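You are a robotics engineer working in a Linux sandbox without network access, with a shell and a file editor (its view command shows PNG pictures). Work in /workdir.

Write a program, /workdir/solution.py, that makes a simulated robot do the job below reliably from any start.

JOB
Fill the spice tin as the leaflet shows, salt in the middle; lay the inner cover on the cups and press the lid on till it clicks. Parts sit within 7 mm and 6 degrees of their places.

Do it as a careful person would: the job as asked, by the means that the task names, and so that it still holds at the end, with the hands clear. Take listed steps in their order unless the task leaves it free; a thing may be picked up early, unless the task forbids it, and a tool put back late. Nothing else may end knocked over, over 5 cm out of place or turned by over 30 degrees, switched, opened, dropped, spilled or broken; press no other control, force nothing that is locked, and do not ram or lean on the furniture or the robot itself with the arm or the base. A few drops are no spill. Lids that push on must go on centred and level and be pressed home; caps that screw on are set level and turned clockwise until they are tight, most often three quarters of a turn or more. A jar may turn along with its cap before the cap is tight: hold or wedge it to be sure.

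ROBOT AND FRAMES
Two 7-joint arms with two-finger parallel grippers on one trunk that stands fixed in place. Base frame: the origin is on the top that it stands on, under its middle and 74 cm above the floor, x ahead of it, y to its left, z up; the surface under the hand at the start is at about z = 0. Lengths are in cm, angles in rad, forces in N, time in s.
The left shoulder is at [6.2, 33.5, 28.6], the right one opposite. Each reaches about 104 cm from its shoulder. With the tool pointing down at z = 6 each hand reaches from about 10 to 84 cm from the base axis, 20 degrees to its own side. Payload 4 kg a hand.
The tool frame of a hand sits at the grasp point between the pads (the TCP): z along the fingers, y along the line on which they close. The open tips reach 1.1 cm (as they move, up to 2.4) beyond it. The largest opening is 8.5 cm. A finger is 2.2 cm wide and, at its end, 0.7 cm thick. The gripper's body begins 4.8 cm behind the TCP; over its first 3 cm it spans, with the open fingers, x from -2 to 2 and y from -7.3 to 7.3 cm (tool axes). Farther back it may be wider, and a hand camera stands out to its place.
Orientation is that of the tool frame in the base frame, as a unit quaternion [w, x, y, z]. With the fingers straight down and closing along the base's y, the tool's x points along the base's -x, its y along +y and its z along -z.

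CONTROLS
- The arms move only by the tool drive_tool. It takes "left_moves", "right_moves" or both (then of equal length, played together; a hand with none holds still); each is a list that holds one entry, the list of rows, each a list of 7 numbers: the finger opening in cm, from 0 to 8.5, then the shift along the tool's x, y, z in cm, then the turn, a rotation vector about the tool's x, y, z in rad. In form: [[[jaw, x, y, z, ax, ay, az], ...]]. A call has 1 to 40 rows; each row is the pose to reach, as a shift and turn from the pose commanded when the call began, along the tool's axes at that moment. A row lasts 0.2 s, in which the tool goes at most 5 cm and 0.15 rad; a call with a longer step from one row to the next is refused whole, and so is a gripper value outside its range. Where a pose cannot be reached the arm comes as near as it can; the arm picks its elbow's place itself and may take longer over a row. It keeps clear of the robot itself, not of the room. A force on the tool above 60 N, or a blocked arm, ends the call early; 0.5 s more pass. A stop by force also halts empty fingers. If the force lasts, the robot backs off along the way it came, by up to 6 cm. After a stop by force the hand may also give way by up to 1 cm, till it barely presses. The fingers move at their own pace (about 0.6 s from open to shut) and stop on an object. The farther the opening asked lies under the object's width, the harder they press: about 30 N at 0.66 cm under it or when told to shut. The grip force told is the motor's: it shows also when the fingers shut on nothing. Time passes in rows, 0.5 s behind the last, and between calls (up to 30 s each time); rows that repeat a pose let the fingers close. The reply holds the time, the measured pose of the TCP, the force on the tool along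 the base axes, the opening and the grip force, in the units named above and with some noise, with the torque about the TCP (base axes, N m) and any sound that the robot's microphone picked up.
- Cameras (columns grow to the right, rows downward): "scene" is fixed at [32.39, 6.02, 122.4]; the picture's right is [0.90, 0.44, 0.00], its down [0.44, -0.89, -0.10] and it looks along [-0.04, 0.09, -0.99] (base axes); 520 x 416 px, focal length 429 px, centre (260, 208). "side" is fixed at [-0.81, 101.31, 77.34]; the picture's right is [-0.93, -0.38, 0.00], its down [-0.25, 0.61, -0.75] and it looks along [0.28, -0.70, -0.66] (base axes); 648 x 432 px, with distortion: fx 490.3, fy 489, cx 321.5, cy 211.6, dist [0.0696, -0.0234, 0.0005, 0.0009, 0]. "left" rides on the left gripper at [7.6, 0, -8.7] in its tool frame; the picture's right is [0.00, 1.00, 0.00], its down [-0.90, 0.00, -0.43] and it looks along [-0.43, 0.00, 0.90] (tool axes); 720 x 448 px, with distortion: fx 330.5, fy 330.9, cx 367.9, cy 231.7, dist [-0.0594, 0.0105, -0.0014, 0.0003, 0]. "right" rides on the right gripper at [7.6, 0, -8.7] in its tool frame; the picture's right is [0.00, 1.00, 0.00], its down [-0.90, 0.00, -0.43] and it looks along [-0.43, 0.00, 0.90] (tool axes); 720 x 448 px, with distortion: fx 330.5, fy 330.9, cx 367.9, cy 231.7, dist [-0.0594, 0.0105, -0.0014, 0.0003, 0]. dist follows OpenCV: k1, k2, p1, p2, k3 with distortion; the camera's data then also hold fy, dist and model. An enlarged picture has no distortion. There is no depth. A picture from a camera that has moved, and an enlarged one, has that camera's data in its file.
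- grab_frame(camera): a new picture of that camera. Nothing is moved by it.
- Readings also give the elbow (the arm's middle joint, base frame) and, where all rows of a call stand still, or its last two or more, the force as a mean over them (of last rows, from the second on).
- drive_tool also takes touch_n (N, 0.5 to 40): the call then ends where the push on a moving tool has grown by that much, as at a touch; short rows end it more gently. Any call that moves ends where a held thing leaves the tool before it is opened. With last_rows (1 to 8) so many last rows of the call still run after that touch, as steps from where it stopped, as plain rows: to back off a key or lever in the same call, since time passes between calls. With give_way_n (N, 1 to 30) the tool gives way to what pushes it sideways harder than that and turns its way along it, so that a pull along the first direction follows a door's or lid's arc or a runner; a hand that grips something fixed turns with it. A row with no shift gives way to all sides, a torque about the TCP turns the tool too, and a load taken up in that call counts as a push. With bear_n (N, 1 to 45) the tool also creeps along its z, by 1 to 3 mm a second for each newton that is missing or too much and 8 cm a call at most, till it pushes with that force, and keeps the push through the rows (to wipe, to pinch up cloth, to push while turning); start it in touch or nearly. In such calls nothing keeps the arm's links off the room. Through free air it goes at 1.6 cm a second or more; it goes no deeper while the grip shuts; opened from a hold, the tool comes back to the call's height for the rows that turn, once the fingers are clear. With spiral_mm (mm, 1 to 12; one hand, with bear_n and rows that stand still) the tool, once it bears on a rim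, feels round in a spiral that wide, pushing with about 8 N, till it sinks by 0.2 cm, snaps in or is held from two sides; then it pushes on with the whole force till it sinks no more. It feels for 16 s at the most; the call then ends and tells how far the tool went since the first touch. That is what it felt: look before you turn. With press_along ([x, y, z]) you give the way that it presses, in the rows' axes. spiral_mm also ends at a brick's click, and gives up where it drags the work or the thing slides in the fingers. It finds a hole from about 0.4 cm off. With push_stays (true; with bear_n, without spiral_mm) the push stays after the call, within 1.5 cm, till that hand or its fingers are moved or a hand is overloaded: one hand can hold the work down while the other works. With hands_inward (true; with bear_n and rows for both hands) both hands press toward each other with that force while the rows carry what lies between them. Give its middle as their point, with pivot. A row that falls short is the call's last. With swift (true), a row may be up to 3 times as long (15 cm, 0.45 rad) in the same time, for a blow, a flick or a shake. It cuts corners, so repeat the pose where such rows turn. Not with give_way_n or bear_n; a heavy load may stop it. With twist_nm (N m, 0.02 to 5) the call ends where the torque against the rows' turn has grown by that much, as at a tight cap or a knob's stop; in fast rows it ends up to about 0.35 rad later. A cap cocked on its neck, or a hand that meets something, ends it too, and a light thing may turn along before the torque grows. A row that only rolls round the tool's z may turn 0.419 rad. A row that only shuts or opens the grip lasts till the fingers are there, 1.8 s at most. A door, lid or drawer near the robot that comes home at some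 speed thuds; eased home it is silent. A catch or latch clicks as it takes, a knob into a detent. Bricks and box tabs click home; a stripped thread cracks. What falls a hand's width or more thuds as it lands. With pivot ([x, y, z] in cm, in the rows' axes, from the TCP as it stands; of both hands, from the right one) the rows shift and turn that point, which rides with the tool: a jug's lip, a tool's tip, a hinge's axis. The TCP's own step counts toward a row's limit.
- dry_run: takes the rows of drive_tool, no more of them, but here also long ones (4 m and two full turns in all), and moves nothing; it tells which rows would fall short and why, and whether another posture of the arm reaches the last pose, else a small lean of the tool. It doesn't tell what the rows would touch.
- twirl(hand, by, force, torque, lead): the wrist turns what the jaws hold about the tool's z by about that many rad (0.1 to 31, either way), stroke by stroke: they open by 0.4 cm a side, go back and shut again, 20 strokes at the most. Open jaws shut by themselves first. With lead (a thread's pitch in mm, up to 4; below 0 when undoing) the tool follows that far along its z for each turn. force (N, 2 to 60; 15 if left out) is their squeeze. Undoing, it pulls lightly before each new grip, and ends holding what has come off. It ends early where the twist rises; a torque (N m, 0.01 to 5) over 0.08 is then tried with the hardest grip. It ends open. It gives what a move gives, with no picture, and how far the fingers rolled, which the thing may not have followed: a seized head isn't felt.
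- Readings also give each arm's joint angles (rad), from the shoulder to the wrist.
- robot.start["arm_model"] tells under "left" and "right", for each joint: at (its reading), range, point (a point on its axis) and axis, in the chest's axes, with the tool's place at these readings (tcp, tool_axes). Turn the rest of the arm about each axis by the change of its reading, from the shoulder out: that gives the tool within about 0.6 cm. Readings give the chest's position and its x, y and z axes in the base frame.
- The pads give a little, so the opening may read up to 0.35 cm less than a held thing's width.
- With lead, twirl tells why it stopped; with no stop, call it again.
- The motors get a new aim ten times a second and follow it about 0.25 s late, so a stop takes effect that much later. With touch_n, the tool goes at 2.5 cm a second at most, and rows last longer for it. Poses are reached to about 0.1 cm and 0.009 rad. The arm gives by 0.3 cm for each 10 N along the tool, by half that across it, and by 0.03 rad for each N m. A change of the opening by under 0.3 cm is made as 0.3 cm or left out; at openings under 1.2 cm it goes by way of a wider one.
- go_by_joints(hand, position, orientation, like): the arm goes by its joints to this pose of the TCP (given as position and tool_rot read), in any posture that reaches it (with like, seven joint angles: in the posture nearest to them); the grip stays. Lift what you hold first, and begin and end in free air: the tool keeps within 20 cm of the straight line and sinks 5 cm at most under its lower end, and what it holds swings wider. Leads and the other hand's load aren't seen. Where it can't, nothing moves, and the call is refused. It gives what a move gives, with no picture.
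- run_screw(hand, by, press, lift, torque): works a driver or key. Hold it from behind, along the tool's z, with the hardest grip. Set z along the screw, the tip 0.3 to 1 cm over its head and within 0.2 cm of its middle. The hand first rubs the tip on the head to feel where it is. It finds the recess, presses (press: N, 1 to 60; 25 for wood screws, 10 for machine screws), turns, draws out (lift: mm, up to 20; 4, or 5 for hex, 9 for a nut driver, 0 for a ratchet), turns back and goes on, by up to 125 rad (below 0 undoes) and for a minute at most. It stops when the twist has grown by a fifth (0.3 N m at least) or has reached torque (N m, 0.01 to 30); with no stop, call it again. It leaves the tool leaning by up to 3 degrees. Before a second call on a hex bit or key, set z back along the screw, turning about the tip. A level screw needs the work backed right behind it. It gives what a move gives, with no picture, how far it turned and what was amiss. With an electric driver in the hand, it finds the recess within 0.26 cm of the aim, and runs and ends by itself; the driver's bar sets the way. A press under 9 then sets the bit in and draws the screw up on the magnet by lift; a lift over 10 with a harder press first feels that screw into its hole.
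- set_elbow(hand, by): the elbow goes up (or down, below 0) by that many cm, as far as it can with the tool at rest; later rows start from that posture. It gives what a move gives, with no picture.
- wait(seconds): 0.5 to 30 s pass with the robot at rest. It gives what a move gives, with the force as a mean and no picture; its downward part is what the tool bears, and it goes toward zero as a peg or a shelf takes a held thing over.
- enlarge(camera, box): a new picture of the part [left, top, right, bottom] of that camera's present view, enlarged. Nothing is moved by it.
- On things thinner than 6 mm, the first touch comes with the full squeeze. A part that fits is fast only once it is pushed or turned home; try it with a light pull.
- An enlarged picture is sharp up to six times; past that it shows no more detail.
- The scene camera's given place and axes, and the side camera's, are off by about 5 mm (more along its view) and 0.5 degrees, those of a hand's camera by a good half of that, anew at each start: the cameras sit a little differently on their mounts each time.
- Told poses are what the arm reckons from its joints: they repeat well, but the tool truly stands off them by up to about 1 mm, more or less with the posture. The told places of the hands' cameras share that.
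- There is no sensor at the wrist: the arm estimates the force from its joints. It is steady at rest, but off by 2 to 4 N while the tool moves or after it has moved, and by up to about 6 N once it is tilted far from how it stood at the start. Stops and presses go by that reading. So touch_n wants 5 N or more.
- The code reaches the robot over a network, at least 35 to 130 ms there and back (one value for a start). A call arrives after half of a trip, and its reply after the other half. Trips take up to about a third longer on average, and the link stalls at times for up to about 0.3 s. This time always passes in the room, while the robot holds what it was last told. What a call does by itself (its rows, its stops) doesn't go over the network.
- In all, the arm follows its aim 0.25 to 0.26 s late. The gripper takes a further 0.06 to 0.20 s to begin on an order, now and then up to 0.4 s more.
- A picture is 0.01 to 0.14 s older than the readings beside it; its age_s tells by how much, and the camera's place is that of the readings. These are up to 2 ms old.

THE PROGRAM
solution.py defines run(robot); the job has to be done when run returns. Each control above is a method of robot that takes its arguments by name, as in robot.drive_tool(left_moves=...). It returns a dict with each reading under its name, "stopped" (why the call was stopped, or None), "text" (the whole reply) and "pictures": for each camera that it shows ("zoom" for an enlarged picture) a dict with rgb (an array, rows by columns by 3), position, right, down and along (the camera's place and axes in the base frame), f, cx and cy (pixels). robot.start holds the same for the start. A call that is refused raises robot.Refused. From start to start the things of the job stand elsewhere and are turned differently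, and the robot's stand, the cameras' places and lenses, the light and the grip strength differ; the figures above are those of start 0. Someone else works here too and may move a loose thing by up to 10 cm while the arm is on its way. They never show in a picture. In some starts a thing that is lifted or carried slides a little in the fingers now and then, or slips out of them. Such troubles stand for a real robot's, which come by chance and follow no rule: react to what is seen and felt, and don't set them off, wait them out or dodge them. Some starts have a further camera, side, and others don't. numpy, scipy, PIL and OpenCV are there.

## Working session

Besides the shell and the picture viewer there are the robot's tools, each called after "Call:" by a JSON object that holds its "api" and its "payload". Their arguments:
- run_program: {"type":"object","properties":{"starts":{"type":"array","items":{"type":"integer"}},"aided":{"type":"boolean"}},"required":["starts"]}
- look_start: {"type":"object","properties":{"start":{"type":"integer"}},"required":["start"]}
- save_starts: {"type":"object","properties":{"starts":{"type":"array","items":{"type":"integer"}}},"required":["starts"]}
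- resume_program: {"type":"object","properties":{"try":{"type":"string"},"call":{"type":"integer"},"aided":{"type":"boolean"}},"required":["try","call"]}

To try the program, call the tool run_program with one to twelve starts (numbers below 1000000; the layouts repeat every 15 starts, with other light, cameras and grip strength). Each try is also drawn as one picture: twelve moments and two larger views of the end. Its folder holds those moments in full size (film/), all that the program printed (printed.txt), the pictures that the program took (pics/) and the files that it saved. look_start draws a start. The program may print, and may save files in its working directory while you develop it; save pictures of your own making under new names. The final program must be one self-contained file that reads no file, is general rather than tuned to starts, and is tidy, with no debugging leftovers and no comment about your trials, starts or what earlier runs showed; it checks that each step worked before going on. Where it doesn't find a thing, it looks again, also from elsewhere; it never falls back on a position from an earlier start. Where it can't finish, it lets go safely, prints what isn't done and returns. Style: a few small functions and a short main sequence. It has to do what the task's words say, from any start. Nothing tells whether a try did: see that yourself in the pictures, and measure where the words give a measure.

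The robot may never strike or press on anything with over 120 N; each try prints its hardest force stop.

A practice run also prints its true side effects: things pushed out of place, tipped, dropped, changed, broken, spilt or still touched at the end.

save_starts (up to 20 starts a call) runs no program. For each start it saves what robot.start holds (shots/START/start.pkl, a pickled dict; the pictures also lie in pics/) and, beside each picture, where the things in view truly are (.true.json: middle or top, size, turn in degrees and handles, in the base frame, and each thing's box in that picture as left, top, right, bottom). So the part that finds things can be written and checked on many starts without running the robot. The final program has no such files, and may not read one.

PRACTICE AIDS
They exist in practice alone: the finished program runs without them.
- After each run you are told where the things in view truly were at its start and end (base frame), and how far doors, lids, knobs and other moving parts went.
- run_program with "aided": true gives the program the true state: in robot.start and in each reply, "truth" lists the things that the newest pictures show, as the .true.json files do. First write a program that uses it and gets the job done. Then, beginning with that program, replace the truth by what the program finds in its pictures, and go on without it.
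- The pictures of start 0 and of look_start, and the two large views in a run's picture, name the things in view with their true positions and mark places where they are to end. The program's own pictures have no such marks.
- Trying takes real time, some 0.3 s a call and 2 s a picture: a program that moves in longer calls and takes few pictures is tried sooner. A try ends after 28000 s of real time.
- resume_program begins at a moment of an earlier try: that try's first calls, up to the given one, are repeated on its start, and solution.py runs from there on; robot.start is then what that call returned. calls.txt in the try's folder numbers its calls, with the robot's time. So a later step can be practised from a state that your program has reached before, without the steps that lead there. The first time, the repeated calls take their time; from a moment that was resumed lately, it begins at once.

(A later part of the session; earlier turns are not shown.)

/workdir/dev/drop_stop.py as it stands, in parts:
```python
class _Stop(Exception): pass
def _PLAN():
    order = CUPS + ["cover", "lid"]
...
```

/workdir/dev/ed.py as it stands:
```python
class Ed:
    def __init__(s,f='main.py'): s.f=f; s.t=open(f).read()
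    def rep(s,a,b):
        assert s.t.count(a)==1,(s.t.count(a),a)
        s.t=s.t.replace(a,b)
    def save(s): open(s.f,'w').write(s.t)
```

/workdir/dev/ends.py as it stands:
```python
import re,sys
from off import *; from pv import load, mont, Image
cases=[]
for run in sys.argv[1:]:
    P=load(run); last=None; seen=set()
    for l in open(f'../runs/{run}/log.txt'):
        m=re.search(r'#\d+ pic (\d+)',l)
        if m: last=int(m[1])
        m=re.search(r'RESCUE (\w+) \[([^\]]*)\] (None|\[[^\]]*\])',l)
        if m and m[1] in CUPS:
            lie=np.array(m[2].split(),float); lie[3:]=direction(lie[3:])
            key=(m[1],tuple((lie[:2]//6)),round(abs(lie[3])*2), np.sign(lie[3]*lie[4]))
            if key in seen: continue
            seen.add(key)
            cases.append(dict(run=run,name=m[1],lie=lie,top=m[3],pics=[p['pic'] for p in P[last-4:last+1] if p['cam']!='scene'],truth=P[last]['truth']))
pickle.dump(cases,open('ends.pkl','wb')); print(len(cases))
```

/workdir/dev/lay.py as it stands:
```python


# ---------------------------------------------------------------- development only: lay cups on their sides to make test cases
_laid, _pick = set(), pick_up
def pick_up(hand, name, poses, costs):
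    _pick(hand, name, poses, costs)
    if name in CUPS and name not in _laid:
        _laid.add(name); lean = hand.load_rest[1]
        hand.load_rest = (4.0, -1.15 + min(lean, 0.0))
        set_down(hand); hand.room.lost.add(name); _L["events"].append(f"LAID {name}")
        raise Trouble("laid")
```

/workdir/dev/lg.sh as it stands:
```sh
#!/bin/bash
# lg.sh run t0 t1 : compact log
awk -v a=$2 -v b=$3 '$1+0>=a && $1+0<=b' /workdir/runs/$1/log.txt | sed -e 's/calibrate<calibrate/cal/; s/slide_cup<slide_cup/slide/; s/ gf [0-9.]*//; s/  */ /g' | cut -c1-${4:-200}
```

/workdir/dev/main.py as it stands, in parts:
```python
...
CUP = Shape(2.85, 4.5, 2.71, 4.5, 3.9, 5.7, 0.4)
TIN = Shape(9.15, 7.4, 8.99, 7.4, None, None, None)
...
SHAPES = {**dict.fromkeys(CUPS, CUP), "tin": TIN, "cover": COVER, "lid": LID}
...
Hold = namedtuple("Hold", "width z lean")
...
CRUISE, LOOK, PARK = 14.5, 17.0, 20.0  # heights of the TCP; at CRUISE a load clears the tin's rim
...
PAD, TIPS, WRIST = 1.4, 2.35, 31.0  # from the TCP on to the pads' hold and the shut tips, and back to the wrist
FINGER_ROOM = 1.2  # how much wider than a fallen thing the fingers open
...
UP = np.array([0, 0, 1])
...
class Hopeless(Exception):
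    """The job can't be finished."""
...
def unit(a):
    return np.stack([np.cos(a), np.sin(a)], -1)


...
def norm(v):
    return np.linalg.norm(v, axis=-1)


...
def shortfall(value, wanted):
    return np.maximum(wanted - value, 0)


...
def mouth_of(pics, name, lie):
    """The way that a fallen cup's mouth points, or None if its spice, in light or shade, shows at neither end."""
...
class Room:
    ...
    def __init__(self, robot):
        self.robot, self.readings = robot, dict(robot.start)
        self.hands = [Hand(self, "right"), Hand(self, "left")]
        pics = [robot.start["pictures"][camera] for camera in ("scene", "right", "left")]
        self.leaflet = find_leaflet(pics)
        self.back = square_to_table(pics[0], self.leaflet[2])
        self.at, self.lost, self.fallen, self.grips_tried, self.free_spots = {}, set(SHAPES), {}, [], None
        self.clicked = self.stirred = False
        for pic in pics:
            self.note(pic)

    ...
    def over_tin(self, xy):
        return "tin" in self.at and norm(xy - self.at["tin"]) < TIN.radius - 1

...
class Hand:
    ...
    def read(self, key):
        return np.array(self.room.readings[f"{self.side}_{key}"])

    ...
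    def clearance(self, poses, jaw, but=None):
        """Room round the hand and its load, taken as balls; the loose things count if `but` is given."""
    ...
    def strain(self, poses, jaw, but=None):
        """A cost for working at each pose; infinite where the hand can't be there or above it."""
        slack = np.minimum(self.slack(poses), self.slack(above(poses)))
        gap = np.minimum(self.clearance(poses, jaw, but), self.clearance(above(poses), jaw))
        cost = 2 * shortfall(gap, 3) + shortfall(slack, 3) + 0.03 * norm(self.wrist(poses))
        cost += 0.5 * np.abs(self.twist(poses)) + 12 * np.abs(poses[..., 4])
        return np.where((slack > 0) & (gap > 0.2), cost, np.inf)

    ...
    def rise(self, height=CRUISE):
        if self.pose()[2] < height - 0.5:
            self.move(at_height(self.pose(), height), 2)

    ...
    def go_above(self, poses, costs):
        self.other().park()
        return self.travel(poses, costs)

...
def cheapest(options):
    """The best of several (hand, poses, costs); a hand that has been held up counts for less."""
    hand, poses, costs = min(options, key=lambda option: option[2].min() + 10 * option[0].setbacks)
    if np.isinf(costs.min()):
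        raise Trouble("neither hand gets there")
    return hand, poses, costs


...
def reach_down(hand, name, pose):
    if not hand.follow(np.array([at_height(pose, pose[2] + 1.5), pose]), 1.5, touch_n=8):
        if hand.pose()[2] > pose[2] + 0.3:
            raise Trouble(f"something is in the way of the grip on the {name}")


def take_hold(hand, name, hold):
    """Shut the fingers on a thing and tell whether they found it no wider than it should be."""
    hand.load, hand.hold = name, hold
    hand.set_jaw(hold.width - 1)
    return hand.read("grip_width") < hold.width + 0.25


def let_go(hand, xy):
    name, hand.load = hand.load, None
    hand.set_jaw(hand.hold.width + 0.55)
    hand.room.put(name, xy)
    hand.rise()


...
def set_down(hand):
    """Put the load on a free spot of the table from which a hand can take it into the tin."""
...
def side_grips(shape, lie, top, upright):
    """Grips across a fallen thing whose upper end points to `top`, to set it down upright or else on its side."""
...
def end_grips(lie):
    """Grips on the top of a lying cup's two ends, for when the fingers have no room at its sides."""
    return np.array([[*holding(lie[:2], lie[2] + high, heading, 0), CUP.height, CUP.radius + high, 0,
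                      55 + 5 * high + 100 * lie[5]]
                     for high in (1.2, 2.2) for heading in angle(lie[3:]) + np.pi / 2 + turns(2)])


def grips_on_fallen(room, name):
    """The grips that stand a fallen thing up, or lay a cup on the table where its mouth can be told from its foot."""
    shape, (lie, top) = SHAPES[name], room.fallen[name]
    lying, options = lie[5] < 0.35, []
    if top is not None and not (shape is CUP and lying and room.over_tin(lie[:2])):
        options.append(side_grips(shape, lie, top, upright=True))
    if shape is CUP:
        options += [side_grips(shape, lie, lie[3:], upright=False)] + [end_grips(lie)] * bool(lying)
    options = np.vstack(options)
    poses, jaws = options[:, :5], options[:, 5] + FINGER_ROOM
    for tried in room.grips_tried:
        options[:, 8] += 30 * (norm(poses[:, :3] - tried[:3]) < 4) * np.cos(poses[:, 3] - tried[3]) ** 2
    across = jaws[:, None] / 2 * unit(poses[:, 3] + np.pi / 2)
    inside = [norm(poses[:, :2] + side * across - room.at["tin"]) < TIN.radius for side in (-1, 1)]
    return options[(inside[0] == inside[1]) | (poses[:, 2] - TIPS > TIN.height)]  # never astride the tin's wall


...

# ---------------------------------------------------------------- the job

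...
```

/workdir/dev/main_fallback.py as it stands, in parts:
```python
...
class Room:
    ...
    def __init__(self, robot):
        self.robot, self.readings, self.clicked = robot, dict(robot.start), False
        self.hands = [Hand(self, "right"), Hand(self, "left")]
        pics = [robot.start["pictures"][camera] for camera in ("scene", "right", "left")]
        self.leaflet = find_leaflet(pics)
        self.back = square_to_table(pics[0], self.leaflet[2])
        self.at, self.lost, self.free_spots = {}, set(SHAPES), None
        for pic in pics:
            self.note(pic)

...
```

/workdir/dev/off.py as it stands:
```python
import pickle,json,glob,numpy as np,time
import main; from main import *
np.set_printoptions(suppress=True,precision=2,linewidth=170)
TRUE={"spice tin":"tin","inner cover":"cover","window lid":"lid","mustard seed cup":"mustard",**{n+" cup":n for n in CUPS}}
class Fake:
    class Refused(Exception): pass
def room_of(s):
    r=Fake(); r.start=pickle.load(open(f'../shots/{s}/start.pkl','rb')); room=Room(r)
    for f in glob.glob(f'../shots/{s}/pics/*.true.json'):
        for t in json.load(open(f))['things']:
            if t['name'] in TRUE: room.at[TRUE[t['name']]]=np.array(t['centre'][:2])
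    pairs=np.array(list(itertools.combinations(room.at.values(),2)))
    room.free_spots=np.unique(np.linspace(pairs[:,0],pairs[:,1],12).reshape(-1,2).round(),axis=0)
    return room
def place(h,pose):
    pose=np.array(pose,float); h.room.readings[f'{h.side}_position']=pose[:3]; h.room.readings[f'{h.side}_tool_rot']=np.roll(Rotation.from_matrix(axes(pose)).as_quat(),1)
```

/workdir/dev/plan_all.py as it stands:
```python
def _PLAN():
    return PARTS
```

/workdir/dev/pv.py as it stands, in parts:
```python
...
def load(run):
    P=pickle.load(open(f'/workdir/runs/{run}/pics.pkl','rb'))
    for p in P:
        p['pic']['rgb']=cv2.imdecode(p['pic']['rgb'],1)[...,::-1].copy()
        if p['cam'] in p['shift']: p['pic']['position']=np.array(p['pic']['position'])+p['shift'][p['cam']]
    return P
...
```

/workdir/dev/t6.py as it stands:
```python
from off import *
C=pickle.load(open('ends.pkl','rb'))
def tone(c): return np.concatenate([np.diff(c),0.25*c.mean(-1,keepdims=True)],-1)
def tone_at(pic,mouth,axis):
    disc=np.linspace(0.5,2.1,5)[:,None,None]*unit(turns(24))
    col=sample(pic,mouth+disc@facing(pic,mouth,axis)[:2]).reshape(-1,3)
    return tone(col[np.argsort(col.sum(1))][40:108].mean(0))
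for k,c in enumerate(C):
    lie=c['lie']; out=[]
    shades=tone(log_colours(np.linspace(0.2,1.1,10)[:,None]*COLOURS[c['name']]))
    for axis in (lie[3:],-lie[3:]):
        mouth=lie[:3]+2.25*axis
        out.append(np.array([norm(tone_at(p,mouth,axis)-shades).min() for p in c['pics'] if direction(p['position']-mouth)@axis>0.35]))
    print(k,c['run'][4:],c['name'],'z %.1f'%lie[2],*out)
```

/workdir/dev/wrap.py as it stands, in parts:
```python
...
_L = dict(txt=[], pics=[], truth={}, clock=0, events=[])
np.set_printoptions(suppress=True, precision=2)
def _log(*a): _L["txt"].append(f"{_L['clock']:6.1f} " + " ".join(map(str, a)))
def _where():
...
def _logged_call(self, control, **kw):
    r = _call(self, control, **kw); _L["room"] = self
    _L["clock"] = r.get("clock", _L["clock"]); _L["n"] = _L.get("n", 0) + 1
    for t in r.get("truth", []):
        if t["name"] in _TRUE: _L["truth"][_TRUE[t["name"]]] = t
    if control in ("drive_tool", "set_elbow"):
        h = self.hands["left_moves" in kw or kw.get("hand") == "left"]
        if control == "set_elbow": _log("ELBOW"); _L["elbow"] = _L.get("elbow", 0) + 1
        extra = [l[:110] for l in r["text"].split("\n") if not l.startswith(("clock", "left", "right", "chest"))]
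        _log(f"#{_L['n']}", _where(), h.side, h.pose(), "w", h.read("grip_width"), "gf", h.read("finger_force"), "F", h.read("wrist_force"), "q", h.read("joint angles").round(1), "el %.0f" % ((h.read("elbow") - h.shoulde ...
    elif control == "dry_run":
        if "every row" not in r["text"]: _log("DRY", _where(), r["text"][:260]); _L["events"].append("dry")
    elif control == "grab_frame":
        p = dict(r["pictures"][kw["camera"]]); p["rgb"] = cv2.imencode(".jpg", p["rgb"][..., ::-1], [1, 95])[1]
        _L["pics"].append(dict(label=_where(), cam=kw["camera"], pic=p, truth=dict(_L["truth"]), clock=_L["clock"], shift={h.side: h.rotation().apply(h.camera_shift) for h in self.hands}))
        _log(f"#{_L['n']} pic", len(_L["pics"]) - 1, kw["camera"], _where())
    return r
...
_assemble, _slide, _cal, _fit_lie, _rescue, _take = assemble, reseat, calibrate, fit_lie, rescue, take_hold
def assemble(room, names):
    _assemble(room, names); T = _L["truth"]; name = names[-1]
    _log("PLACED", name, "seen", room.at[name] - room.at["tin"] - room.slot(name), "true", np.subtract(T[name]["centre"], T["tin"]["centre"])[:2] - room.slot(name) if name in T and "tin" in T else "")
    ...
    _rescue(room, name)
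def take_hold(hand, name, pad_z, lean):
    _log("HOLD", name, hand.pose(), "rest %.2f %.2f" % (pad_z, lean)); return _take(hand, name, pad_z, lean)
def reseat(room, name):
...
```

```bash
cd /workdir/dev; cat > e2.py <<'E'
from ed import Ed
e=Ed()
a=e.t.index('def grips_on_fallen'); b=e.t.index('# ---------------------------------------------------------------- the job')
e.t=e.t[:a]+'''def grips_on_fallen(room, shape, lie, top):
    """The grips that stand a thing up, or that lay a cup on the table, where its two ends can be told apart."""
    lying, options = shape is CUP and lie[5] < 0.35, []
    if top is not None and not (lying and room.over_tin(lie[:2])):
        options.append(side_grips(shape, lie, top, upright=True))
    if shape is CUP:
        options.append(side_grips(shape, lie, lie[3:], upright=False))
    if lying:
        options.append(end_grips(lie))
    poses, holds, costs = np.hsplit(np.vstack(options), [5, 8])
    again = sum((norm(poses[:, :3] - tried[:3]) < 4) * np.cos(poses[:, 3] - tried[3]) ** 2 for tried in room.tried)
    across = (shape.hold_width + FINGER_ROOM) / 2 * unit(poses[:, 3] + np.pi / 2)
    inside = [norm(poses[:, :2] + side * across - room.at["tin"]) < TIN.radius for side in (-1, 1)]
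    astride_wall = (inside[0] != inside[1]) & (poses[:, 2] - TIPS < TIN.height)
    return poses, holds, np.where(astride_wall, np.inf, costs[:, 0] + 30 * again)


def rescue(room, name):
    """Take a thing that has fallen askew, turn it level in the air and set it down on the table."""
    shape, (lie, top) = SHAPES[name], room.fallen.pop(name)
    if room.clicked:
        raise Hopeless("the lid clicked, but is not seen in its place")
    poses, holds, costs = grips_on_fallen(room, shape, lie, top)
    jaw, room.at[name], room.stirred = shape.hold_width + FINGER_ROOM, lie[:2], True
    hand, poses, costs = cheapest([
        (hand, poses, costs + hand.strain(poses, jaw) + 80 * shortfall(hand.clearance(poses, jaw, name), 0.3))
        for hand in room.hands])
    hand.jaw = jaw
    pose = hand.go_above(poses, costs)
    room.tried.append(pose)
    reach_down(hand, name, pose)
    if take_hold(hand, name, Hold(*holds[norm(poses - pose).argmin()])):
        hand.rise(CRUISE + shape.radius * norm(lie[3:5]))
        set_down(hand)
    else:
        let_go(hand, lie[:2])
    room.lost.add(name)


'''+e.t[b:]
e.rep('''self.fallen, self.grips_tried, self.free_spots = {}, set(SHAPES), {}, [], None
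''','''self.free_spots = {}, set(SHAPES), None
        self.fallen, self.tried = {}, []  # how things lie that have fallen, and the grips tried on such things
''')
e.save()
e=Ed('wrap.py')
e.rep('''def take_hold(hand, name, pad_z, lean):
    _log("HOLD", name, hand.pose(), "rest %.2f %.2f" % (pad_z, lean)); return _take(hand, name, pad_z, lean)''','''def take_hold(hand, name, hold):
    _log("HOLD", name, hand.pose(), "hold", np.array(hold)); return _take(hand, name, hold)''')
e.rep('''    _L["clock"] = r.get("clock", _L["clock"]);''','''    if _L["clock"] > _L.get("since", 0) + 750: _L["since"] = 1e9; _L["events"].append("GAVE UP"); raise _Stop()
    _L["clock"] = r.get("clock", _L["clock"]);''')
e.rep('''    _assemble(room, names); T''','''    _assemble(room, names); _L["since"] = _L["clock"]; T''')
e.rep('''def _log(*a):''','''class _Stop(Exception): pass
def _log(*a):''')
e.save()
e=Ed('lay.py')
e.rep('''lean = hand.load_rest[1]
        hand.load_rest = (4.0, -1.15 + min(lean, 0.0))''','''lean = hand.hold.lean
        hand.hold = Hold(5.7, 4.0, -1.15 + min(lean, 0.0))''')
e.save()
E
python3 e2.py; cat > t7.py <<'E'
from off import *
C=pickle.load(open('ends.pkl','rb')); R=pickle.load(open('rooms.pkl','rb')) if 0 else {}
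for k,c in enumerate(C):
    s=int(c['run'].split('start')[1])%15+105
    if s not in R: R[s]=room_of(s)
    room=R[s]; room.lost=set()
    for n,t in c['truth'].items(): room.at[n]=np.array(t['centre'][:2])
    name,lie=c['name'],c['lie']; top=mouth_of(c['pics'],name,lie)
    poses,holds,costs=grips_on_fallen(room,CUP,lie,top); jaw=6.9
    out=[]
    for h in room.hands:
        cl=h.clearance(poses,jaw,name); t=costs+h.strain(poses,jaw)+80*shortfall(cl,0.3); i=t.argmin(); out.append((t[i],h.side,poses[i],holds[i],cl[i]))
    b=min(out,key=lambda o:o[0])
    print(k,name,'r %.1f z %.1f'%(norm(lie[:2]-room.at['tin']),lie[2]),'top' if top is not None else None,'cost %.0f'%b[0],*b[1:4],'clear %.2f'%b[4])
E
python3 t7.py
```

```text
0 chilli r 26.6 z 2.6 top cost 22 left [33.03 38.32  3.59  2.05  0.8 ] [ 5.7   2.   -0.74] clear 3.19
1 turmeric r 26.7 z 2.6 top cost 22 left [32.95 38.45  3.54  2.06  0.8 ] [ 5.7   2.   -0.73] clear 3.26
2 cumin r 28.0 z 2.6 top cost 22 left [33.05 39.6   3.53  2.06  0.8 ] [ 5.7   2.   -0.72] clear 4.36
3 fennel r 18.4 z 2.6 top cost 23 left [29.35 29.95  3.75 -0.54  0.6 ] [ 5.7   2.   -0.95] clear 0.69
4 mustard r 6.0 z 7.1 None cost 67 left [21.18  7.11  8.88  4.61  0.7 ] [ 5.7   2.85 -0.03] clear 0.43
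5 mustard r 23.2 z 2.2 None cost 69 left [19.4  34.59  2.98  5.93  0.8 ] [ 5.7   2.85 -0.7 ] clear 0.33
6 mustard r 23.4 z 2.6 top cost 22 left [40.82 29.1   3.55  5.22 -0.8 ] [5.7  2.   0.71] clear 2.51
7 salt r 28.3 z 2.6 top cost 22 left [32.28 40.09  3.57  2.07  0.8 ] [ 5.7   2.   -0.73] clear 6.71
8 chilli r 5.0 z 7.0 top cost 13 left [33.92 22.5   8.7  -1.52  0.8 ] [ 5.7   3.4  -0.14] clear 0.56
9 turmeric r 4.4 z 3.0 top cost 47 right [27.56 17.39  4.43  0.71  0.  ] [5.7  2.85 0.04] clear 1.01
10 turmeric r 17.8 z 2.6 top cost 23 left [26.29  3.65  3.79  1.07  0.6 ] [ 5.7   2.   -0.92] clear 0.78
11 turmeric r 17.9 z 2.6 top cost 23 right [25.96  3.41  3.85  2.08  0.5 ] [ 5.7   2.   -0.98] clear 0.96
12 coriander r 4.8 z 3.0 top cost 47 left [32.64 16.69  4.52  5.19  0.  ] [ 5.7   2.85 -0.06] clear 1.47
13 chilli r 5.8 z 3.0 None cost 58 right [32.58 15.2   4.31  2.26  0.4 ] [5.7  2.85 0.34] clear 0.29
14 chilli r 19.8 z 2.6 top cost 22 right [36.21 -1.24  3.68 -1.04  0.8 ] [ 5.7   3.4  -0.72] clear 0.65
15 cumin r 5.5 z 3.1 top cost 104 right [26.25 19.04  6.66  6.1   0.  ] [4.5  5.05 0.  ] clear -0.09
16 chilli r 9.0 z 9.8 top cost 2 left [35.34 26.18 10.95 -1.57  0.  ] [ 5.7   2.   -0.02] clear 1.85
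17 cumin r 8.7 z 9.7 top cost 2 left [24.66 12.2  10.84  5.5   0.  ] [5.7 2.  0. ] clear 3.23
18 fennel r 5.6 z 3.0 top cost 106 right [26.04 23.16  6.65  2.15  0.  ] [4.5  5.05 0.  ] clear -0.08
19 fennel r 5.5 z 3.0 top cost 74 right [19.22 17.89  5.64  2.31  0.  ] [4.5  4.05 0.  ] clear 0.25
20 fennel r 6.0 z 7.3 None cost 64 right [18.53  6.03  9.91  0.86  0.  ] [4.5  4.05 0.  ] clear 1.00
```

```bash
cd /workdir/dev; cat main.py wrap.py drop.py plan_all.py > ../solution.py; python3 -c "import ast;ast.parse(open('../solution.py').read())"
```

```text
(no output)
```

Call:
{"api": "run_program", "payload": {"starts": [48,51,49,65], "aided": true}}

```text
start 48: the program ran to its end; ended at 1853 s after 973 calls; force stops 0; side effects: none; picture: runs/027_start48/film.png
truly, at the start (base frame, cm): spice tin middle [31.1, 20.0, 3.7], turned -83.0 degrees; salt cup middle [19.6, 42.9, 2.3], turned -85.0 degrees; turmeric cup middle [22.4, 4.2, 2.3], turned -75.0 degrees; chilli cup middle [33.6, 35.4, 2.3], turned -87.0 degrees; coriander cup middle [35.2, 4.6, 2.3], turned -96.0 degrees; mustard seed cup middle [29.0, 44.1, 2.3], turned -106.0 degrees; fennel cup middle [11.7, 23.6, 2.3], turned -92.0 degrees; cumin cup middle [13.1, 7.0, 2.3], turned -99.0 degrees; inner cover middle [28.1, 59.1, 1.0], turned -98.0 degrees; window lid middle [32.2, -19.4, 1.9], turned -96.0 degrees; leaflet middle [57.4, 29.5, 13.3], turned -81.0 degrees
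truly, at the end (base frame, cm): spice tin middle [31.1, 19.6, 3.7], turned -83.0 degrees; salt cup middle [31.1, 19.6, 2.7], turned -153.0 degrees; turmeric cup middle [34.1, 14.4, 2.7], turned -72.0 degrees; chilli cup middle [37.1, 19.9, 2.7], turned -41.0 degrees; coriander cup middle [33.9, 24.7, 2.7], turned -46.0 degrees; mustard seed cup middle [28.2, 24.9, 2.7], turned -129.0 degrees; fennel cup middle [25.1, 19.8, 2.7], turned -38.0 degrees; inner cover middle [31.1, 19.6, 5.9], turned 143.0 degrees; window lid middle [31.1, 19.6, 8.1], turned -37.0 degrees
events: ['DROP coriander at 6', '76s the coriander is not in the fingers', '118s RESCUE coriander tilt 49 r 5 z 4', '138s the coriander is not in the fingers', 'reseat coriander 6.78', 'DROP chilli at 6', '194s the chilli is not in the fingers', '231s RESCUE chilli tilt 89 r 5 z 3 nomouth', '247s something is in the way of the grip on the chilli', '285s RESCUE chilli tilt 87 r 5 z 3 nomouth', '306s something is in the way of the grip on the chilli', '353s RESCUE chilli tilt 89 r 5 z 3', '366s something is in the way of the grip on the chilli', '413s RESCUE chilli tilt 90 r 5 z 3', '485s RESCUE chilli tilt 86 r 18 z 3', 'reseat coriander 0.59', 'DROP turmeric at 6', '620s the turmeric is not in the fingers', '656s RESCUE turmeric tilt 86 r 3 z 3', '733s RESCUE turmeric tilt 86 r 18 z 3', 'DROP cumin at 11', '842s the cumin is not in the fingers', '870s the cumin is not in the fingers', 'DROP fennel at 11', '970s the fennel is not in the fingers', '1023s the mustard is not in the fingers', 'DROP mustard at 8', '1052s the mustard is not in the fingers', '1086s RESCUE mustard tilt 3 r 9 z 10', 'DROP salt at 6', '1209s the salt is not in the fingers', '1248s RESCUE salt tilt 3 r 6 z 7', '1436s RESCUE cover tilt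 9 r 0 z 6', '1463s the cover is not in the fingers', 'DROP cover at 9', '1624s the cover is not in the fingers', '1692s the lid is not in the fingers', 'DROP lid at 1', '1725s the lid is not in the fingers', '1760s RESCUE lid tilt 7 r 2 z 8'] dry 0 elbow 4

start 51: the program ran to its end; ended at 2183 s after 1128 calls; force stops 0; side effects: none; picture: runs/027_start51/film.png
truly, at the start (base frame, cm): spice tin middle [29.8, 19.1, 3.7], turned -92.0 degrees; salt cup middle [16.5, 44.6, 2.3], turned -85.0 degrees; turmeric cup middle [11.7, 12.7, 2.3], turned -86.0 degrees; chilli cup middle [34.9, 36.0, 2.3], turned -96.0 degrees; coriander cup middle [20.7, 3.9, 2.3], turned -98.0 degrees; mustard seed cup middle [29.0, 44.5, 2.3], turned -86.0 degrees; fennel cup middle [21.6, 35.7, 2.3], turned -57.0 degrees; cumin cup middle [11.0, 0.8, 2.3], turned -66.0 degrees; inner cover middle [38.4, 60.9, 1.0], turned -120.0 degrees; window lid middle [26.0, -21.1, 1.9], turned -63.0 degrees; leaflet middle [62.3, 14.1, 13.3], turned -91.0 degrees
truly, at the end (base frame, cm): spice tin middle [29.9, 19.2, 3.7], turned -92.0 degrees; salt cup middle [29.9, 19.2, 2.7], turned -176.0 degrees; turmeric cup middle [32.7, 14.1, 2.7], turned -164.0 degrees; chilli cup middle [35.8, 19.0, 2.7], turned -109.0 degrees; coriander cup middle [32.9, 24.3, 2.7], turned -128.0 degrees; mustard seed cup middle [26.9, 24.4, 2.7], turned -150.0 degrees; fennel cup middle [24.1, 19.3, 2.7], turned -107.0 degrees; cumin cup middle [26.8, 14.0, 2.7], turned 115.0 degrees; inner cover middle [29.8, 19.2, 5.9], turned 151.0 degrees; window lid middle [29.2, 12.8, 8.6], turned -39.0 degrees

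events: ['DROP coriander at 9', '84s the coriander is not in the fingers', '122s RESCUE coriander tilt 87 r 14 z 3', '204s the coriander has slid in the fingers', 'reseat coriander 0.49', 'reseat coriander 0.59', 'DROP chilli at 8', '315s the chilli is not in the fingers', '352s RESCUE chilli tilt 2 r 9 z 10', '380s the chilli is not in the fingers', 'DROP turmeric at 10', '448s the turmeric is not in the fingers', 'DROP cumin at 7', '517s the cumin is not in the fingers', '548s RESCUE cumin tilt 88 r 5 z 3', '631s RESCUE cumin tilt 86 r 19 z 3 nomouth', '713s RESCUE cumin tilt 86 r 20 z 3 nomouth', '731s the cumin is not in the fingers', 'DROP fennel at 6', '819s the fennel is not in the fingers', '852s RESCUE fennel tilt 90 r 5 z 3', '923s RESCUE fennel tilt 87 r 18 z 3', 'DROP mustard at 6', '1085s the mustard is not in the fingers', '1121s RESCUE mustard tilt 54 r 5 z 7', 'DROP salt at 3', '1251s the salt is not in the fingers', '1327s the cover is not where it was', 'DROP cover at 15', '1355s the cover is not in the fingers', '1379s the cover has slid in the fingers', '1430s the left hand finds no way', '1457s the lid is not in the fingers', 'DROP lid at 6', '1491s the lid is not in the fingers', '1947s neither hand gets there', '2020s the left hand did not get where it was sent', 'GAVE UP'] dry 3 elbow 23

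start 49: the program ran to its end; ended at 1225 s after 505 calls; force stops 0; side effects: dabba is still touched; picture: runs/027_start49/film.png
truly, at the start (base frame, cm): spice tin middle [31.3, 19.4, 3.7], turned -89.0 degrees; salt cup middle [13.5, 44.2, 2.3], turned -61.0 degrees; turmeric cup middle [14.3, 7.3, 2.3], turned -110.0 degrees; chilli cup middle [34.4, 34.1, 2.3], turned -99.0 degrees; coriander cup middle [33.7, 3.1, 2.3], turned -87.0 degrees; mustard seed cup middle [34.7, 44.3, 2.3], turned -104.0 degrees; fennel cup middle [25.7, 39.5, 2.3], turned -89.0 degrees; cumin cup middle [21.1, -2.8, 2.3], turned -61.0 degrees; inner cover middle [22.6, 59.9, 1.0], turned -79.0 degrees; window lid middle [37.6, -13.5, 1.9], turned -91.0 degrees; leaflet middle [55.3, 24.1, 13.3], turned -82.0 degrees
truly, at the end (base frame, cm): spice tin middle [31.3, 19.5, 3.7], turned -89.0 degrees; salt cup middle [13.5, 44.2, 2.3], turned -61.0 degrees; turmeric cup middle [14.3, 7.3, 2.3], turned -110.0 degrees; chilli cup middle [27.5, 15.9, 3.2], turned 4.0 degrees; coriander cup middle [34.3, 24.7, 2.7], turned -20.0 degrees; mustard seed cup middle [34.7, 44.3, 2.3], turned -104.0 degrees; fennel cup middle [25.7, 39.5, 2.3], turned -89.0 degrees; cumin cup middle [21.1, -2.8, 2.3], turned -61.0 degrees; inner cover middle [22.6, 59.9, 1.0], turned -79.0 degrees; window lid middle [37.6, -13.5, 1.9], turned -91.0 degrees; leaflet middle [55.3, 24.1, 13.3], turned -82.0 degrees

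events: ['DROP coriander at 7', '80s the coriander is not in the fingers', '117s RESCUE coriander tilt 87 r 4 z 3', '202s RESCUE coriander tilt 86 r 18 z 3', '228s something is in the way of the grip on the coriander', '264s RESCUE coriander tilt 86 r 18 z 3', '280s something is in the way of the grip on the coriander', '316s RESCUE coriander tilt 88 r 18 z 3', '388s RESCUE coriander tilt 88 r 17 z 3', 'DROP chilli at 6', '496s the chilli is not in the fingers', '534s RESCUE chilli tilt 89 r 5 z 3 nomouth', '557s something is in the way of the grip on the chilli', '599s RESCUE chilli tilt 87 r 6 z 3 nomouth', '624s something is in the way of the grip on the chilli', '664s RESCUE chilli tilt 88 r 5 z 3 nomouth', '680s something is in the way of the grip on the chilli', '718s RESCUE chilli tilt 89 r 5 z 3 nomouth', '737s something is in the way of the grip on the chilli', '778s RESCUE chilli tilt 88 r 5 z 3 nomouth', '794s something is in the way of the grip on the chilli', '834s RESCUE chilli tilt 89 r 5 z 3 nomouth', '853s something is in the way of the grip on the chilli', '895s RESCUE chilli tilt 90 r 5 z 3 nomouth', '911s something is in the way of the grip on the chilli', '957s RESCUE chilli tilt 89 r 5 z 3 nomouth', '973s something is in the way of the grip on the chilli', '1017s RESCUE chilli tilt 90 r 5 z 3 nomouth', '1043s something is in the way of the grip on the chilli', '1085s RESCUE chilli tilt 89 r 5 z 3 nomouth', '1109s something is in the way of the grip on the chilli', '1149s RESCUE chilli tilt 85 r 5 z 3 nomouth', '1165s something is in the way of the grip on the chilli', '1210s RESCUE chilli tilt 89 r 5 z 3 nomouth', 'GAVE UP'] dry 0 elbow 2

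start 65: the program ran to its end; ended at 1537 s after 835 calls; force stops 0; side effects: none; picture: runs/027_start65/film.png
truly, at the start (base frame, cm): spice tin middle [23.7, 12.6, 3.7], turned -137.0 degrees; salt cup middle [18.2, 35.0, 2.3], turned -118.0 degrees; turmeric cup middle [2.3, 15.8, 2.3], turned -112.0 degrees; chilli cup middle [36.0, 21.0, 2.3], turned -130.0 degrees; coriander cup middle [9.6, 5.7, 2.3], turned -157.0 degrees; mustard seed cup middle [41.1, 27.8, 2.3], turned -149.0 degrees; fennel cup middle [27.6, 29.2, 2.3], turned -133.0 degrees; cumin cup middle [-7.1, 9.3, 2.3], turned -126.0 degrees; inner cover middle [52.2, 41.8, 1.0], turned -169.0 degrees; window lid middle [-5.4, -19.2, 1.9], turned -140.0 degrees; leaflet middle [46.1, -0.9, 13.3], turned -139.0 degrees
truly, at the end (base frame, cm): spice tin middle [24.0, 12.6, 3.7], turned -138.0 degrees; salt cup middle [24.0, 12.8, 2.7], turned -106.0 degrees; turmeric cup middle [22.4, 7.0, 2.7], turned -60.0 degrees; chilli cup middle [28.2, 8.3, 2.7], turned 108.0 degrees; coriander cup middle [29.8, 14.3, 2.7], turned -3.0 degrees; mustard seed cup middle [25.6, 18.4, 2.7], turned 129.0 degrees; fennel cup middle [19.6, 16.8, 2.7], turned -77.0 degrees; cumin cup middle [18.2, 11.3, 2.7], turned 138.0 degrees; inner cover middle [24.1, 12.7, 5.9], turned 73.0 degrees; window lid middle [24.0, 12.6, 8.1], turned -127.0 degrees
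events: ['DROP coriander at 5', '99s the coriander is not in the fingers', '137s RESCUE coriander tilt 51 r 5 z 4', 'DROP chilli at 8', '234s the chilli is not in the fingers', '274s RESCUE chilli tilt 34 r 13 z 3', '363s the turmeric is not in the fingers', 'DROP turmeric at 10', '428s the turmeric is not in the fingers', '462s the turmeric is not in the fingers', '502s RESCUE turmeric tilt 85 r 2 z 3', '582s RESCUE turmeric tilt 85 r 27 z 3', 'DROP cumin at 11', '691s the cumin is not in the fingers', '720s the cumin is not where it was', 'DROP fennel at 12', '829s the fennel is not in the fingers', 'DROP mustard at 6', '896s the mustard is not in the fingers', 'reseat coriander 0.51', 'reseat mustard 0.38', '951s the right hand finds no way', 'DROP salt at 9', '997s the salt is not in the fingers', '1026s the salt is not in the fingers', 'DROP cover at 9', '1112s the cover is not in the fingers', '1153s RESCUE cover tilt 1 r 7 z 8', 'DROP lid at 9', '1265s the lid is not in the fingers', '1404s RESCUE lid tilt 28 r 13 z 5', '1490s the lid is not in the fingers'] dry 3 elbow 2
```

```bash
cd /workdir/dev; ./lg.sh 027_start49 200 290 190 | grep -E "rescue|RESCUE|HOLD" | head -20; echo; ./lg.sh 027_start49 530 800 190 | grep -E "rescue|RESCUE|HOLD" | head -40; echo; ./lg.sh 027_start51 1485 2200 170 | grep -E "LIE|TROUBLE|pic" | head -40
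```

```text
 201.7 RESCUE coriander [31.46 1.92 2.64 -0.47 0.88 0.06] [-0.47 0.88 0.06] true [31.5, 1.8, 2.9] tilt 90
 217.9 #96 park<rescue<rescue left [15.77 67.72 19.97 1.29 0. ] w 8.53 F [-0.6 -0.3 0.7] q [-0.8 0.3 0.7 2. -0.2 1. 0.3] el -6 
 222.7 #98 rescue<rescue right [31.14 2.47 14.45 -1.08 -0.7 ] w 6.92 F [ 2.3 -0.4 0.2] q [ 1.6 0.9 0.7 1.4 0.1 1.4 -2.2] el 11 
 228.0 #99 rescue<rescue right [31.15 2.55 4.31 -1.08 -0.69] w 6.92 F [ 2.2 -0.9 0.6] q [ 1.6 1. 0.6 1.5 0. 1.2 -2.2] el 12 ['stopped in row 11 (right hand): the force on the tool changed by
 228.0 TROUBLE rescue<rescue something is in the way of the grip on the coriander
 264.0 RESCUE coriander [31.27 1.9 2.68 -0.47 0.88 0.06] [-0.47 0.88 0.06] true [31.5, 1.8, 2.9] tilt 90
 275.0 #119 rescue<rescue right [30.96 2.5 14.5 -1.08 -0.7 ] w 6.92 F [ 1.8 -0.8 1. ] q [ 1.6 0.9 0.7 1.4 0.1 1.4 -2.2] el 11 
 280.2 #120 rescue<rescue right [31.02 2.54 4.39 -1.09 -0.7 ] w 6.92 F [ 1.8 -0.9 1.2] q [ 1.6 1.1 0.6 1.5 0. 1.2 -2.2] el 11 ['stopped in row 11 (right hand): the force on the tool changed 
 280.2 TROUBLE rescue<rescue something is in the way of the grip on the coriander

 533.7 RESCUE chilli [27.67 15.7 2.97 0.09 -1. 0.01] None true [27.6, 15.8, 3.2] tilt 90
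 547.5 #245 park<rescue<rescue left [15.49 67.66 20.04 1.3 0. ] w 8.53 F [0.2 0.5 0.9] q [-0.7 0.3 0.8 2. -0.3 1. 0.3] el -7 
 552.2 #247 rescue<rescue right [27.72 16.44 14.47 1.4 0.4 ] w 6.92 F [ 1.7 -0.3 -1. ] q [ 1.3 1. 0.4 0.8 -0.2 1.7 0.4] el 5 
 557.2 #248 rescue<rescue right [27.8 16.51 5.17 1.41 0.39] w 6.92 F [ 2.4 -0.8 0.3] q [ 1.3 1.1 0.4 0.9 -0.3 1.5 0.4] el 5 ['stopped in row 10 (right hand): the force on the tool changed by
 557.2 TROUBLE rescue<rescue something is in the way of the grip on the chilli
 599.2 RESCUE chilli [27.35 15.6 3.11 0.07 -1. 0.06] None true [27.5, 15.8, 3.2] tilt 90
 612.9 #270 park<rescue<rescue right [ 33.95 -33.06 20.06 -0. -0.01] w 8.53 F [ 0.5 -0.7 1.7] q [ 0.4 0.1 0.4 2.2 -0. 0.9 0.1] el 1 
 616.8 #272 rescue<rescue left [23.7 41.13 16.38 -0.1 0.1 ] w 6.92 F [-0.3 -0.2 0.5] q [-0.1 0. 0.3 2.4 0.1 0.8 0.4] el 0 
 620.5 #273 rescue<rescue left [27.61 14.25 14.65 -1.5 0.2 ] w 6.92 F [ 0.8 -0.3 -0.3] q [ 0.6 0.3 -0.3 2.1 0.3 0.9 0.4] el 4 
 623.8 #274 rescue<rescue left [27.53 14.18 9.04 -1.5 0.2 ] w 6.96 F [ 0. -0.8 2.4] q [ 0.6 0.5 -0.3 2.2 0.4 0.7 0.3] el 5 ['stopped in row 7 (left hand): the force on the tool changed by as
 623.8 TROUBLE rescue<rescue something is in the way of the grip on the chilli
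 664.0 RESCUE chilli [27.52 15.75 3.07 0.08 -1. 0.04] None true [27.5, 15.8, 3.2] tilt 90
 676.2 #295 rescue<rescue left [27.57 15.64 14.49 0.08 0. ] w 6.92 F [0.2 0.2 0.3] q [ 0.7 0.2 0.1 2.3 -0. 0.7 -0.7] el 0 
 679.5 #296 rescue<rescue left [27.5 15.69 8.96 0.08 0. ] w 6.96 F [0. 0.9 2.1] q [ 0.7 0.3 0.1 2.4 -0.1 0.4 -0.7] el 0 ['stopped in row 7 (left hand): the force on the tool changed by as mu
 679.5 TROUBLE rescue<rescue something is in the way of the grip on the chilli
 718.3 RESCUE chilli [27.6 15.73 2.92 0.11 -0.99 0.01] None true [27.5, 15.8, 3.2] tilt 90
 730.2 #317 rescue<rescue left [27.79 20.19 15.57 0.04 0.12] w 6.92 F [-0.4 1.1 0.5] q [ 0.8 0.2 0.4 2.2 -0.2 0.8 -0.3] el -2 
 734.1 #318 rescue<rescue left [27.74 13.99 14.52 -1.46 0.4 ] w 6.92 F [ 1.6 0.8 -1.4] q [1. 0.4 0. 2. 0.2 1.1 0.4] el 0 
 737.3 #319 rescue<rescue left [27.83 14. 9.19 -1.46 0.4 ] w 6.92 F [ 0.1 -1.2 2. ] q [1. 0.6 0. 2. 0.2 0.9 0.4] el -0 ['stopped in row 6 (left hand): the force on the tool changed by as muc
 737.3 TROUBLE rescue<rescue something is in the way of the grip on the chilli
 778.1 RESCUE chilli [27.5 15.72 3.03 0.08 -1. 0.04] None true [27.5, 15.8, 3.2] tilt 90
 791.1 #340 rescue<rescue left [27.5 15.71 14.52 0.08 0. ] w 6.92 F [ 0. 0.9 -0.3] q [ 0.9 0.2 0.3 2.3 -0.1 0.7 -0.7] el -1 
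 794.5 #341 rescue<rescue left [27.44 15.65 9.01 0.09 0. ] w 6.92 F [0.1 1.5 3.5] q [ 0.8 0.3 0.2 2.4 -0.2 0.5 -0.6] el -2 ['stopped in row 7 (left hand): the force on the tool changed by as
 794.5 TROUBLE rescue<rescue something is in the way of the grip on the chilli

1489.5 #836 pic 224 right set_into_tin
1489.5 #837 pic 225 scene set_into_tin
1491.1 TROUBLE set_into_tin the lid is not in the fingers
1491.1 #839 pic 226 scene find
1494.6 #842 pic 227 right search_at<find
1500.1 #845 pic 228 right search_at<find
1510.4 #849 pic 229 right search_at<find
1510.4 LIE lid [29.32 12.92 7.65 -0.02 -0.18 0.98] tilt 11 match 0.63 true [29.2, 12.8, 8.6] tilt 11
1517.2 #852 pic 230 right search_at<find
1527.4 #857 pic 231 right search_at<find
1527.4 LIE lid [29.25 12.89 7.55 -0.02 -0.19 0.98] tilt 11 match 0.64 true [29.2, 12.8, 8.6] tilt 11
1527.4 #858 pic 232 scene find
1537.2 #861 pic 233 right search_at<find
1543.1 #864 pic 234 right search_at<find
1555.3 #869 pic 235 right search_at<find
1555.3 LIE lid [28.76 13.4 6.94 -0.05 -0.05 1. ] tilt 4 match 0.37 true [29.2, 12.8, 8.6] tilt 11
1555.3 #870 pic 236 scene find
1564.5 #873 pic 237 right search_at<find
1570.2 #876 pic 238 right search_at<find
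1575.7 #879 pic 239 right search_at<find
1575.7 LIE lid [29.04 12.77 7.51 -0.03 -0.21 0.98] tilt 12 match 0.57 true [29.2, 12.8, 8.6] tilt 11
1592.8 #884 pic 240 right search_at<find
1602.6 #889 pic 241 right search_at<find
1602.6 LIE lid [29.3 12.86 7.57 0. -0.19 0.98] tilt 11 match 0.60 true [29.2, 12.8, 8.6] tilt 11
1602.6 #890 pic 242 scene find
1612.1 #893 pic 243 right search_at<find
1617.7 #896 pic 244 right search_at<find
1628.7 #900 pic 245 right search_at<find
1628.7 LIE lid [29.72 19.65 3.39 -0.05 0.11 0.99] tilt 7 match 0.43 true [29.2, 12.8, 8.6] tilt 11
1641.4 #904 pic 246 right search_at<find
1649.8 #908 pic 247 right search_at<find
1649.8 LIE lid [30.1 18.74 3.04 -0.01 -0.26 0.96] tilt 15 match 0.43 true [29.2, 12.8, 8.6] tilt 11
1649.8 #909 pic 248 scene find
1660.5 #912 pic 249 right search_at<find
1666.2 #915 pic 250 right search_at<find
1672.0 #918 pic 251 right search_at<find
1672.0 LIE lid [30.73 18.54 4.59 0.36 0.04 0.93] tilt 21 match 0.36 true [29.2, 12.8, 8.6] tilt 11
1672.0 #919 pic 252 scene find
1681.1 #922 pic 253 right search_at<find
1693.4 #927 pic 254 right search_at<find
```

```bash
cd /workdir/dev; grep -h -E "LIE (lid|cover)" ../runs/027*/log.txt | cut -c1-130 | awk '{m=$0; sub(/.*match /,"",m); if (m+0>0.44) print}'; python3 ends.py 025_start50 026_start46 026_start48 026_start51 027_start48 027_start49 027_start51 027_start65; python3 t6.py | tail -n +22
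```

```text
1332.5 LIE cover [30.99 19.67  4.84  0.01 -0.02  1.  ] tilt 1 match 0.69 true [28.1, 59.1, 1.0] tilt 0
1349.3 LIE cover [31.07 19.7   4.36  0.02 -0.    1.  ] tilt 1 match 0.62 true [28.1, 59.1, 1.0] tilt 0
1374.8 LIE cover [32.99 19.57  3.7   0.39  0.    0.92] tilt 23 match 0.45 true [28.1, 59.1, 1.0] tilt 0
1389.4 LIE cover [31.54 19.82  6.32 -0.12 -0.02  0.99] tilt 7 match 0.57 true [28.1, 59.1, 1.0] tilt 0
1420.2 LIE cover [30.65 19.5   6.07  0.1   0.04  0.99] tilt 6 match 0.67 true [28.1, 59.1, 1.0] tilt 0
1436.0 LIE cover [30.99 19.97  6.02  0.08 -0.14  0.99] tilt 9 match 0.67 true [28.1, 59.1, 1.0] tilt 0
1484.1 LIE cover [31.04 19.62  4.49  0.06  0.03  1.  ] tilt 4 match 0.66 true [28.1, 59.1, 1.0] tilt 0
1506.2 LIE cover [31.04 19.6   4.74  0.08 -0.    1.  ] tilt 4 match 0.65 true [28.1, 59.1, 1.0] tilt 0
1550.6 LIE cover [30.36 20.18  4.33  0.36 -0.18  0.91] tilt 24 match 0.51 true [28.1, 59.1, 1.0] tilt 0
1568.5 LIE cover [30.67 19.77  6.05  0.16 -0.01  0.99] tilt 9 match 0.57 true [28.1, 59.1, 1.0] tilt 0
1744.5 LIE lid [31.15 17.47  7.94  0.   -0.11  0.99] tilt 7 match 0.66 true [31.1, 17.4, 9.0] tilt 7
1760.2 LIE lid [31.16 17.45  7.87  0.   -0.13  0.99] tilt 7 match 0.68 true [31.1, 17.4, 9.0] tilt 7
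1510.4 LIE lid [29.32 12.92  7.65 -0.02 -0.18  0.98] tilt 11 match 0.63 true [29.2, 12.8, 8.6] tilt 11
1527.4 LIE lid [29.25 12.89  7.55 -0.02 -0.19  0.98] tilt 11 match 0.64 true [29.2, 12.8, 8.6] tilt 11
1575.7 LIE lid [29.04 12.77  7.51 -0.03 -0.21  0.98] tilt 12 match 0.57 true [29.2, 12.8, 8.6] tilt 11
1602.6 LIE lid [29.3  12.86  7.57  0.   -0.19  0.98] tilt 11 match 0.60 true [29.2, 12.8, 8.6] tilt 11
1130.7 LIE cover [29.2  17.74  7.57  0.    0.01  1.  ] tilt 1 match 0.85 true [29.1, 17.7, 8.4] tilt 0
1152.7 LIE cover [29.18 17.7   7.55  0.01  0.    1.  ] tilt 1 match 0.83 true [29.1, 17.7, 8.4] tilt 0
1283.1 LIE lid [23.59 12.09  3.44 -0.08 -0.13  0.99] tilt 9 match 0.63 true [18.1, 0.6, 6.0] tilt 27
1314.5 LIE lid [23.7  12.03  3.49 -0.07 -0.13  0.99] tilt 9 match 0.61 true [18.1, 0.6, 6.0] tilt 27
1342.9 LIE lid [18.45  1.02  5.08 -0.19 -0.4   0.9 ] tilt 26 match 0.46 true [18.1, 0.6, 6.0] tilt 27
1359.8 LIE lid [18.34  1.05  5.23 -0.2  -0.4   0.89] tilt 27 match 0.50 true [18.1, 0.6, 6.0] tilt 27
1387.8 LIE lid [18.35  1.02  5.08 -0.22 -0.39  0.89] tilt 27 match 0.71 true [18.1, 0.6, 6.0] tilt 27
1403.9 LIE lid [18.34  1.05  5.17 -0.22 -0.41  0.89] tilt 28 match 0.66 true [18.1, 0.6, 6.0] tilt 27
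44
21 start48 coriander z 3.8 [0.05 0.05 0.04] []
22 start48 chilli z 3.1 [0.52 0.42] [0.55]
23 start48 chilli z 2.6 [0.3  0.11] [0.56]
24 start48 turmeric z 3.1 [0.15] [0.39 0.4 ]
25 start48 turmeric z 2.7 [0.1] [0.65]
26 start48 mustard z 9.6 [0.03 0.04 0.07 0.06 0.04] []
27 start48 salt z 7.1 [0.04 0.04 0.05 0.04 0.04] []
28 start49 coriander z 3.0 [0.14 0.07] [0.48]
29 start49 coriander z 2.6 [0.1] [0.51]
30 start49 coriander z 2.6 [0.44 0.47] [0.04]
31 start49 chilli z 3.0 [0.71] [0.5  0.46]
32 start51 coriander z 2.7 [0.01] [0.2  0.24]
33 start51 chilli z 9.8 [0.21 0.02 0.01 0.02 0.02] []
34 start51 cumin z 3.0 [0.1] [0.43 0.43]
35 start51 cumin z 2.6 [0.28] [0.5]
36 start51 cumin z 2.6 [0.19] [0.54 0.55]
37 start51 fennel z 3.0 [0.03] [0.4  0.39]
38 start51 fennel z 2.6 [0.06 0.06] []
39 start51 mustard z 7.2 [0.09 0.08] []
40 start65 coriander z 3.7 [0.03 0.04 0.02 0.03] []
41 start65 chilli z 3.2 [0.02 0.07 0.04] []
42 start65 turmeric z 3.0 [0.2  0.08] [0.39]
43 start65 turmeric z 2.7 [0.12 0.01] [0.72]
```

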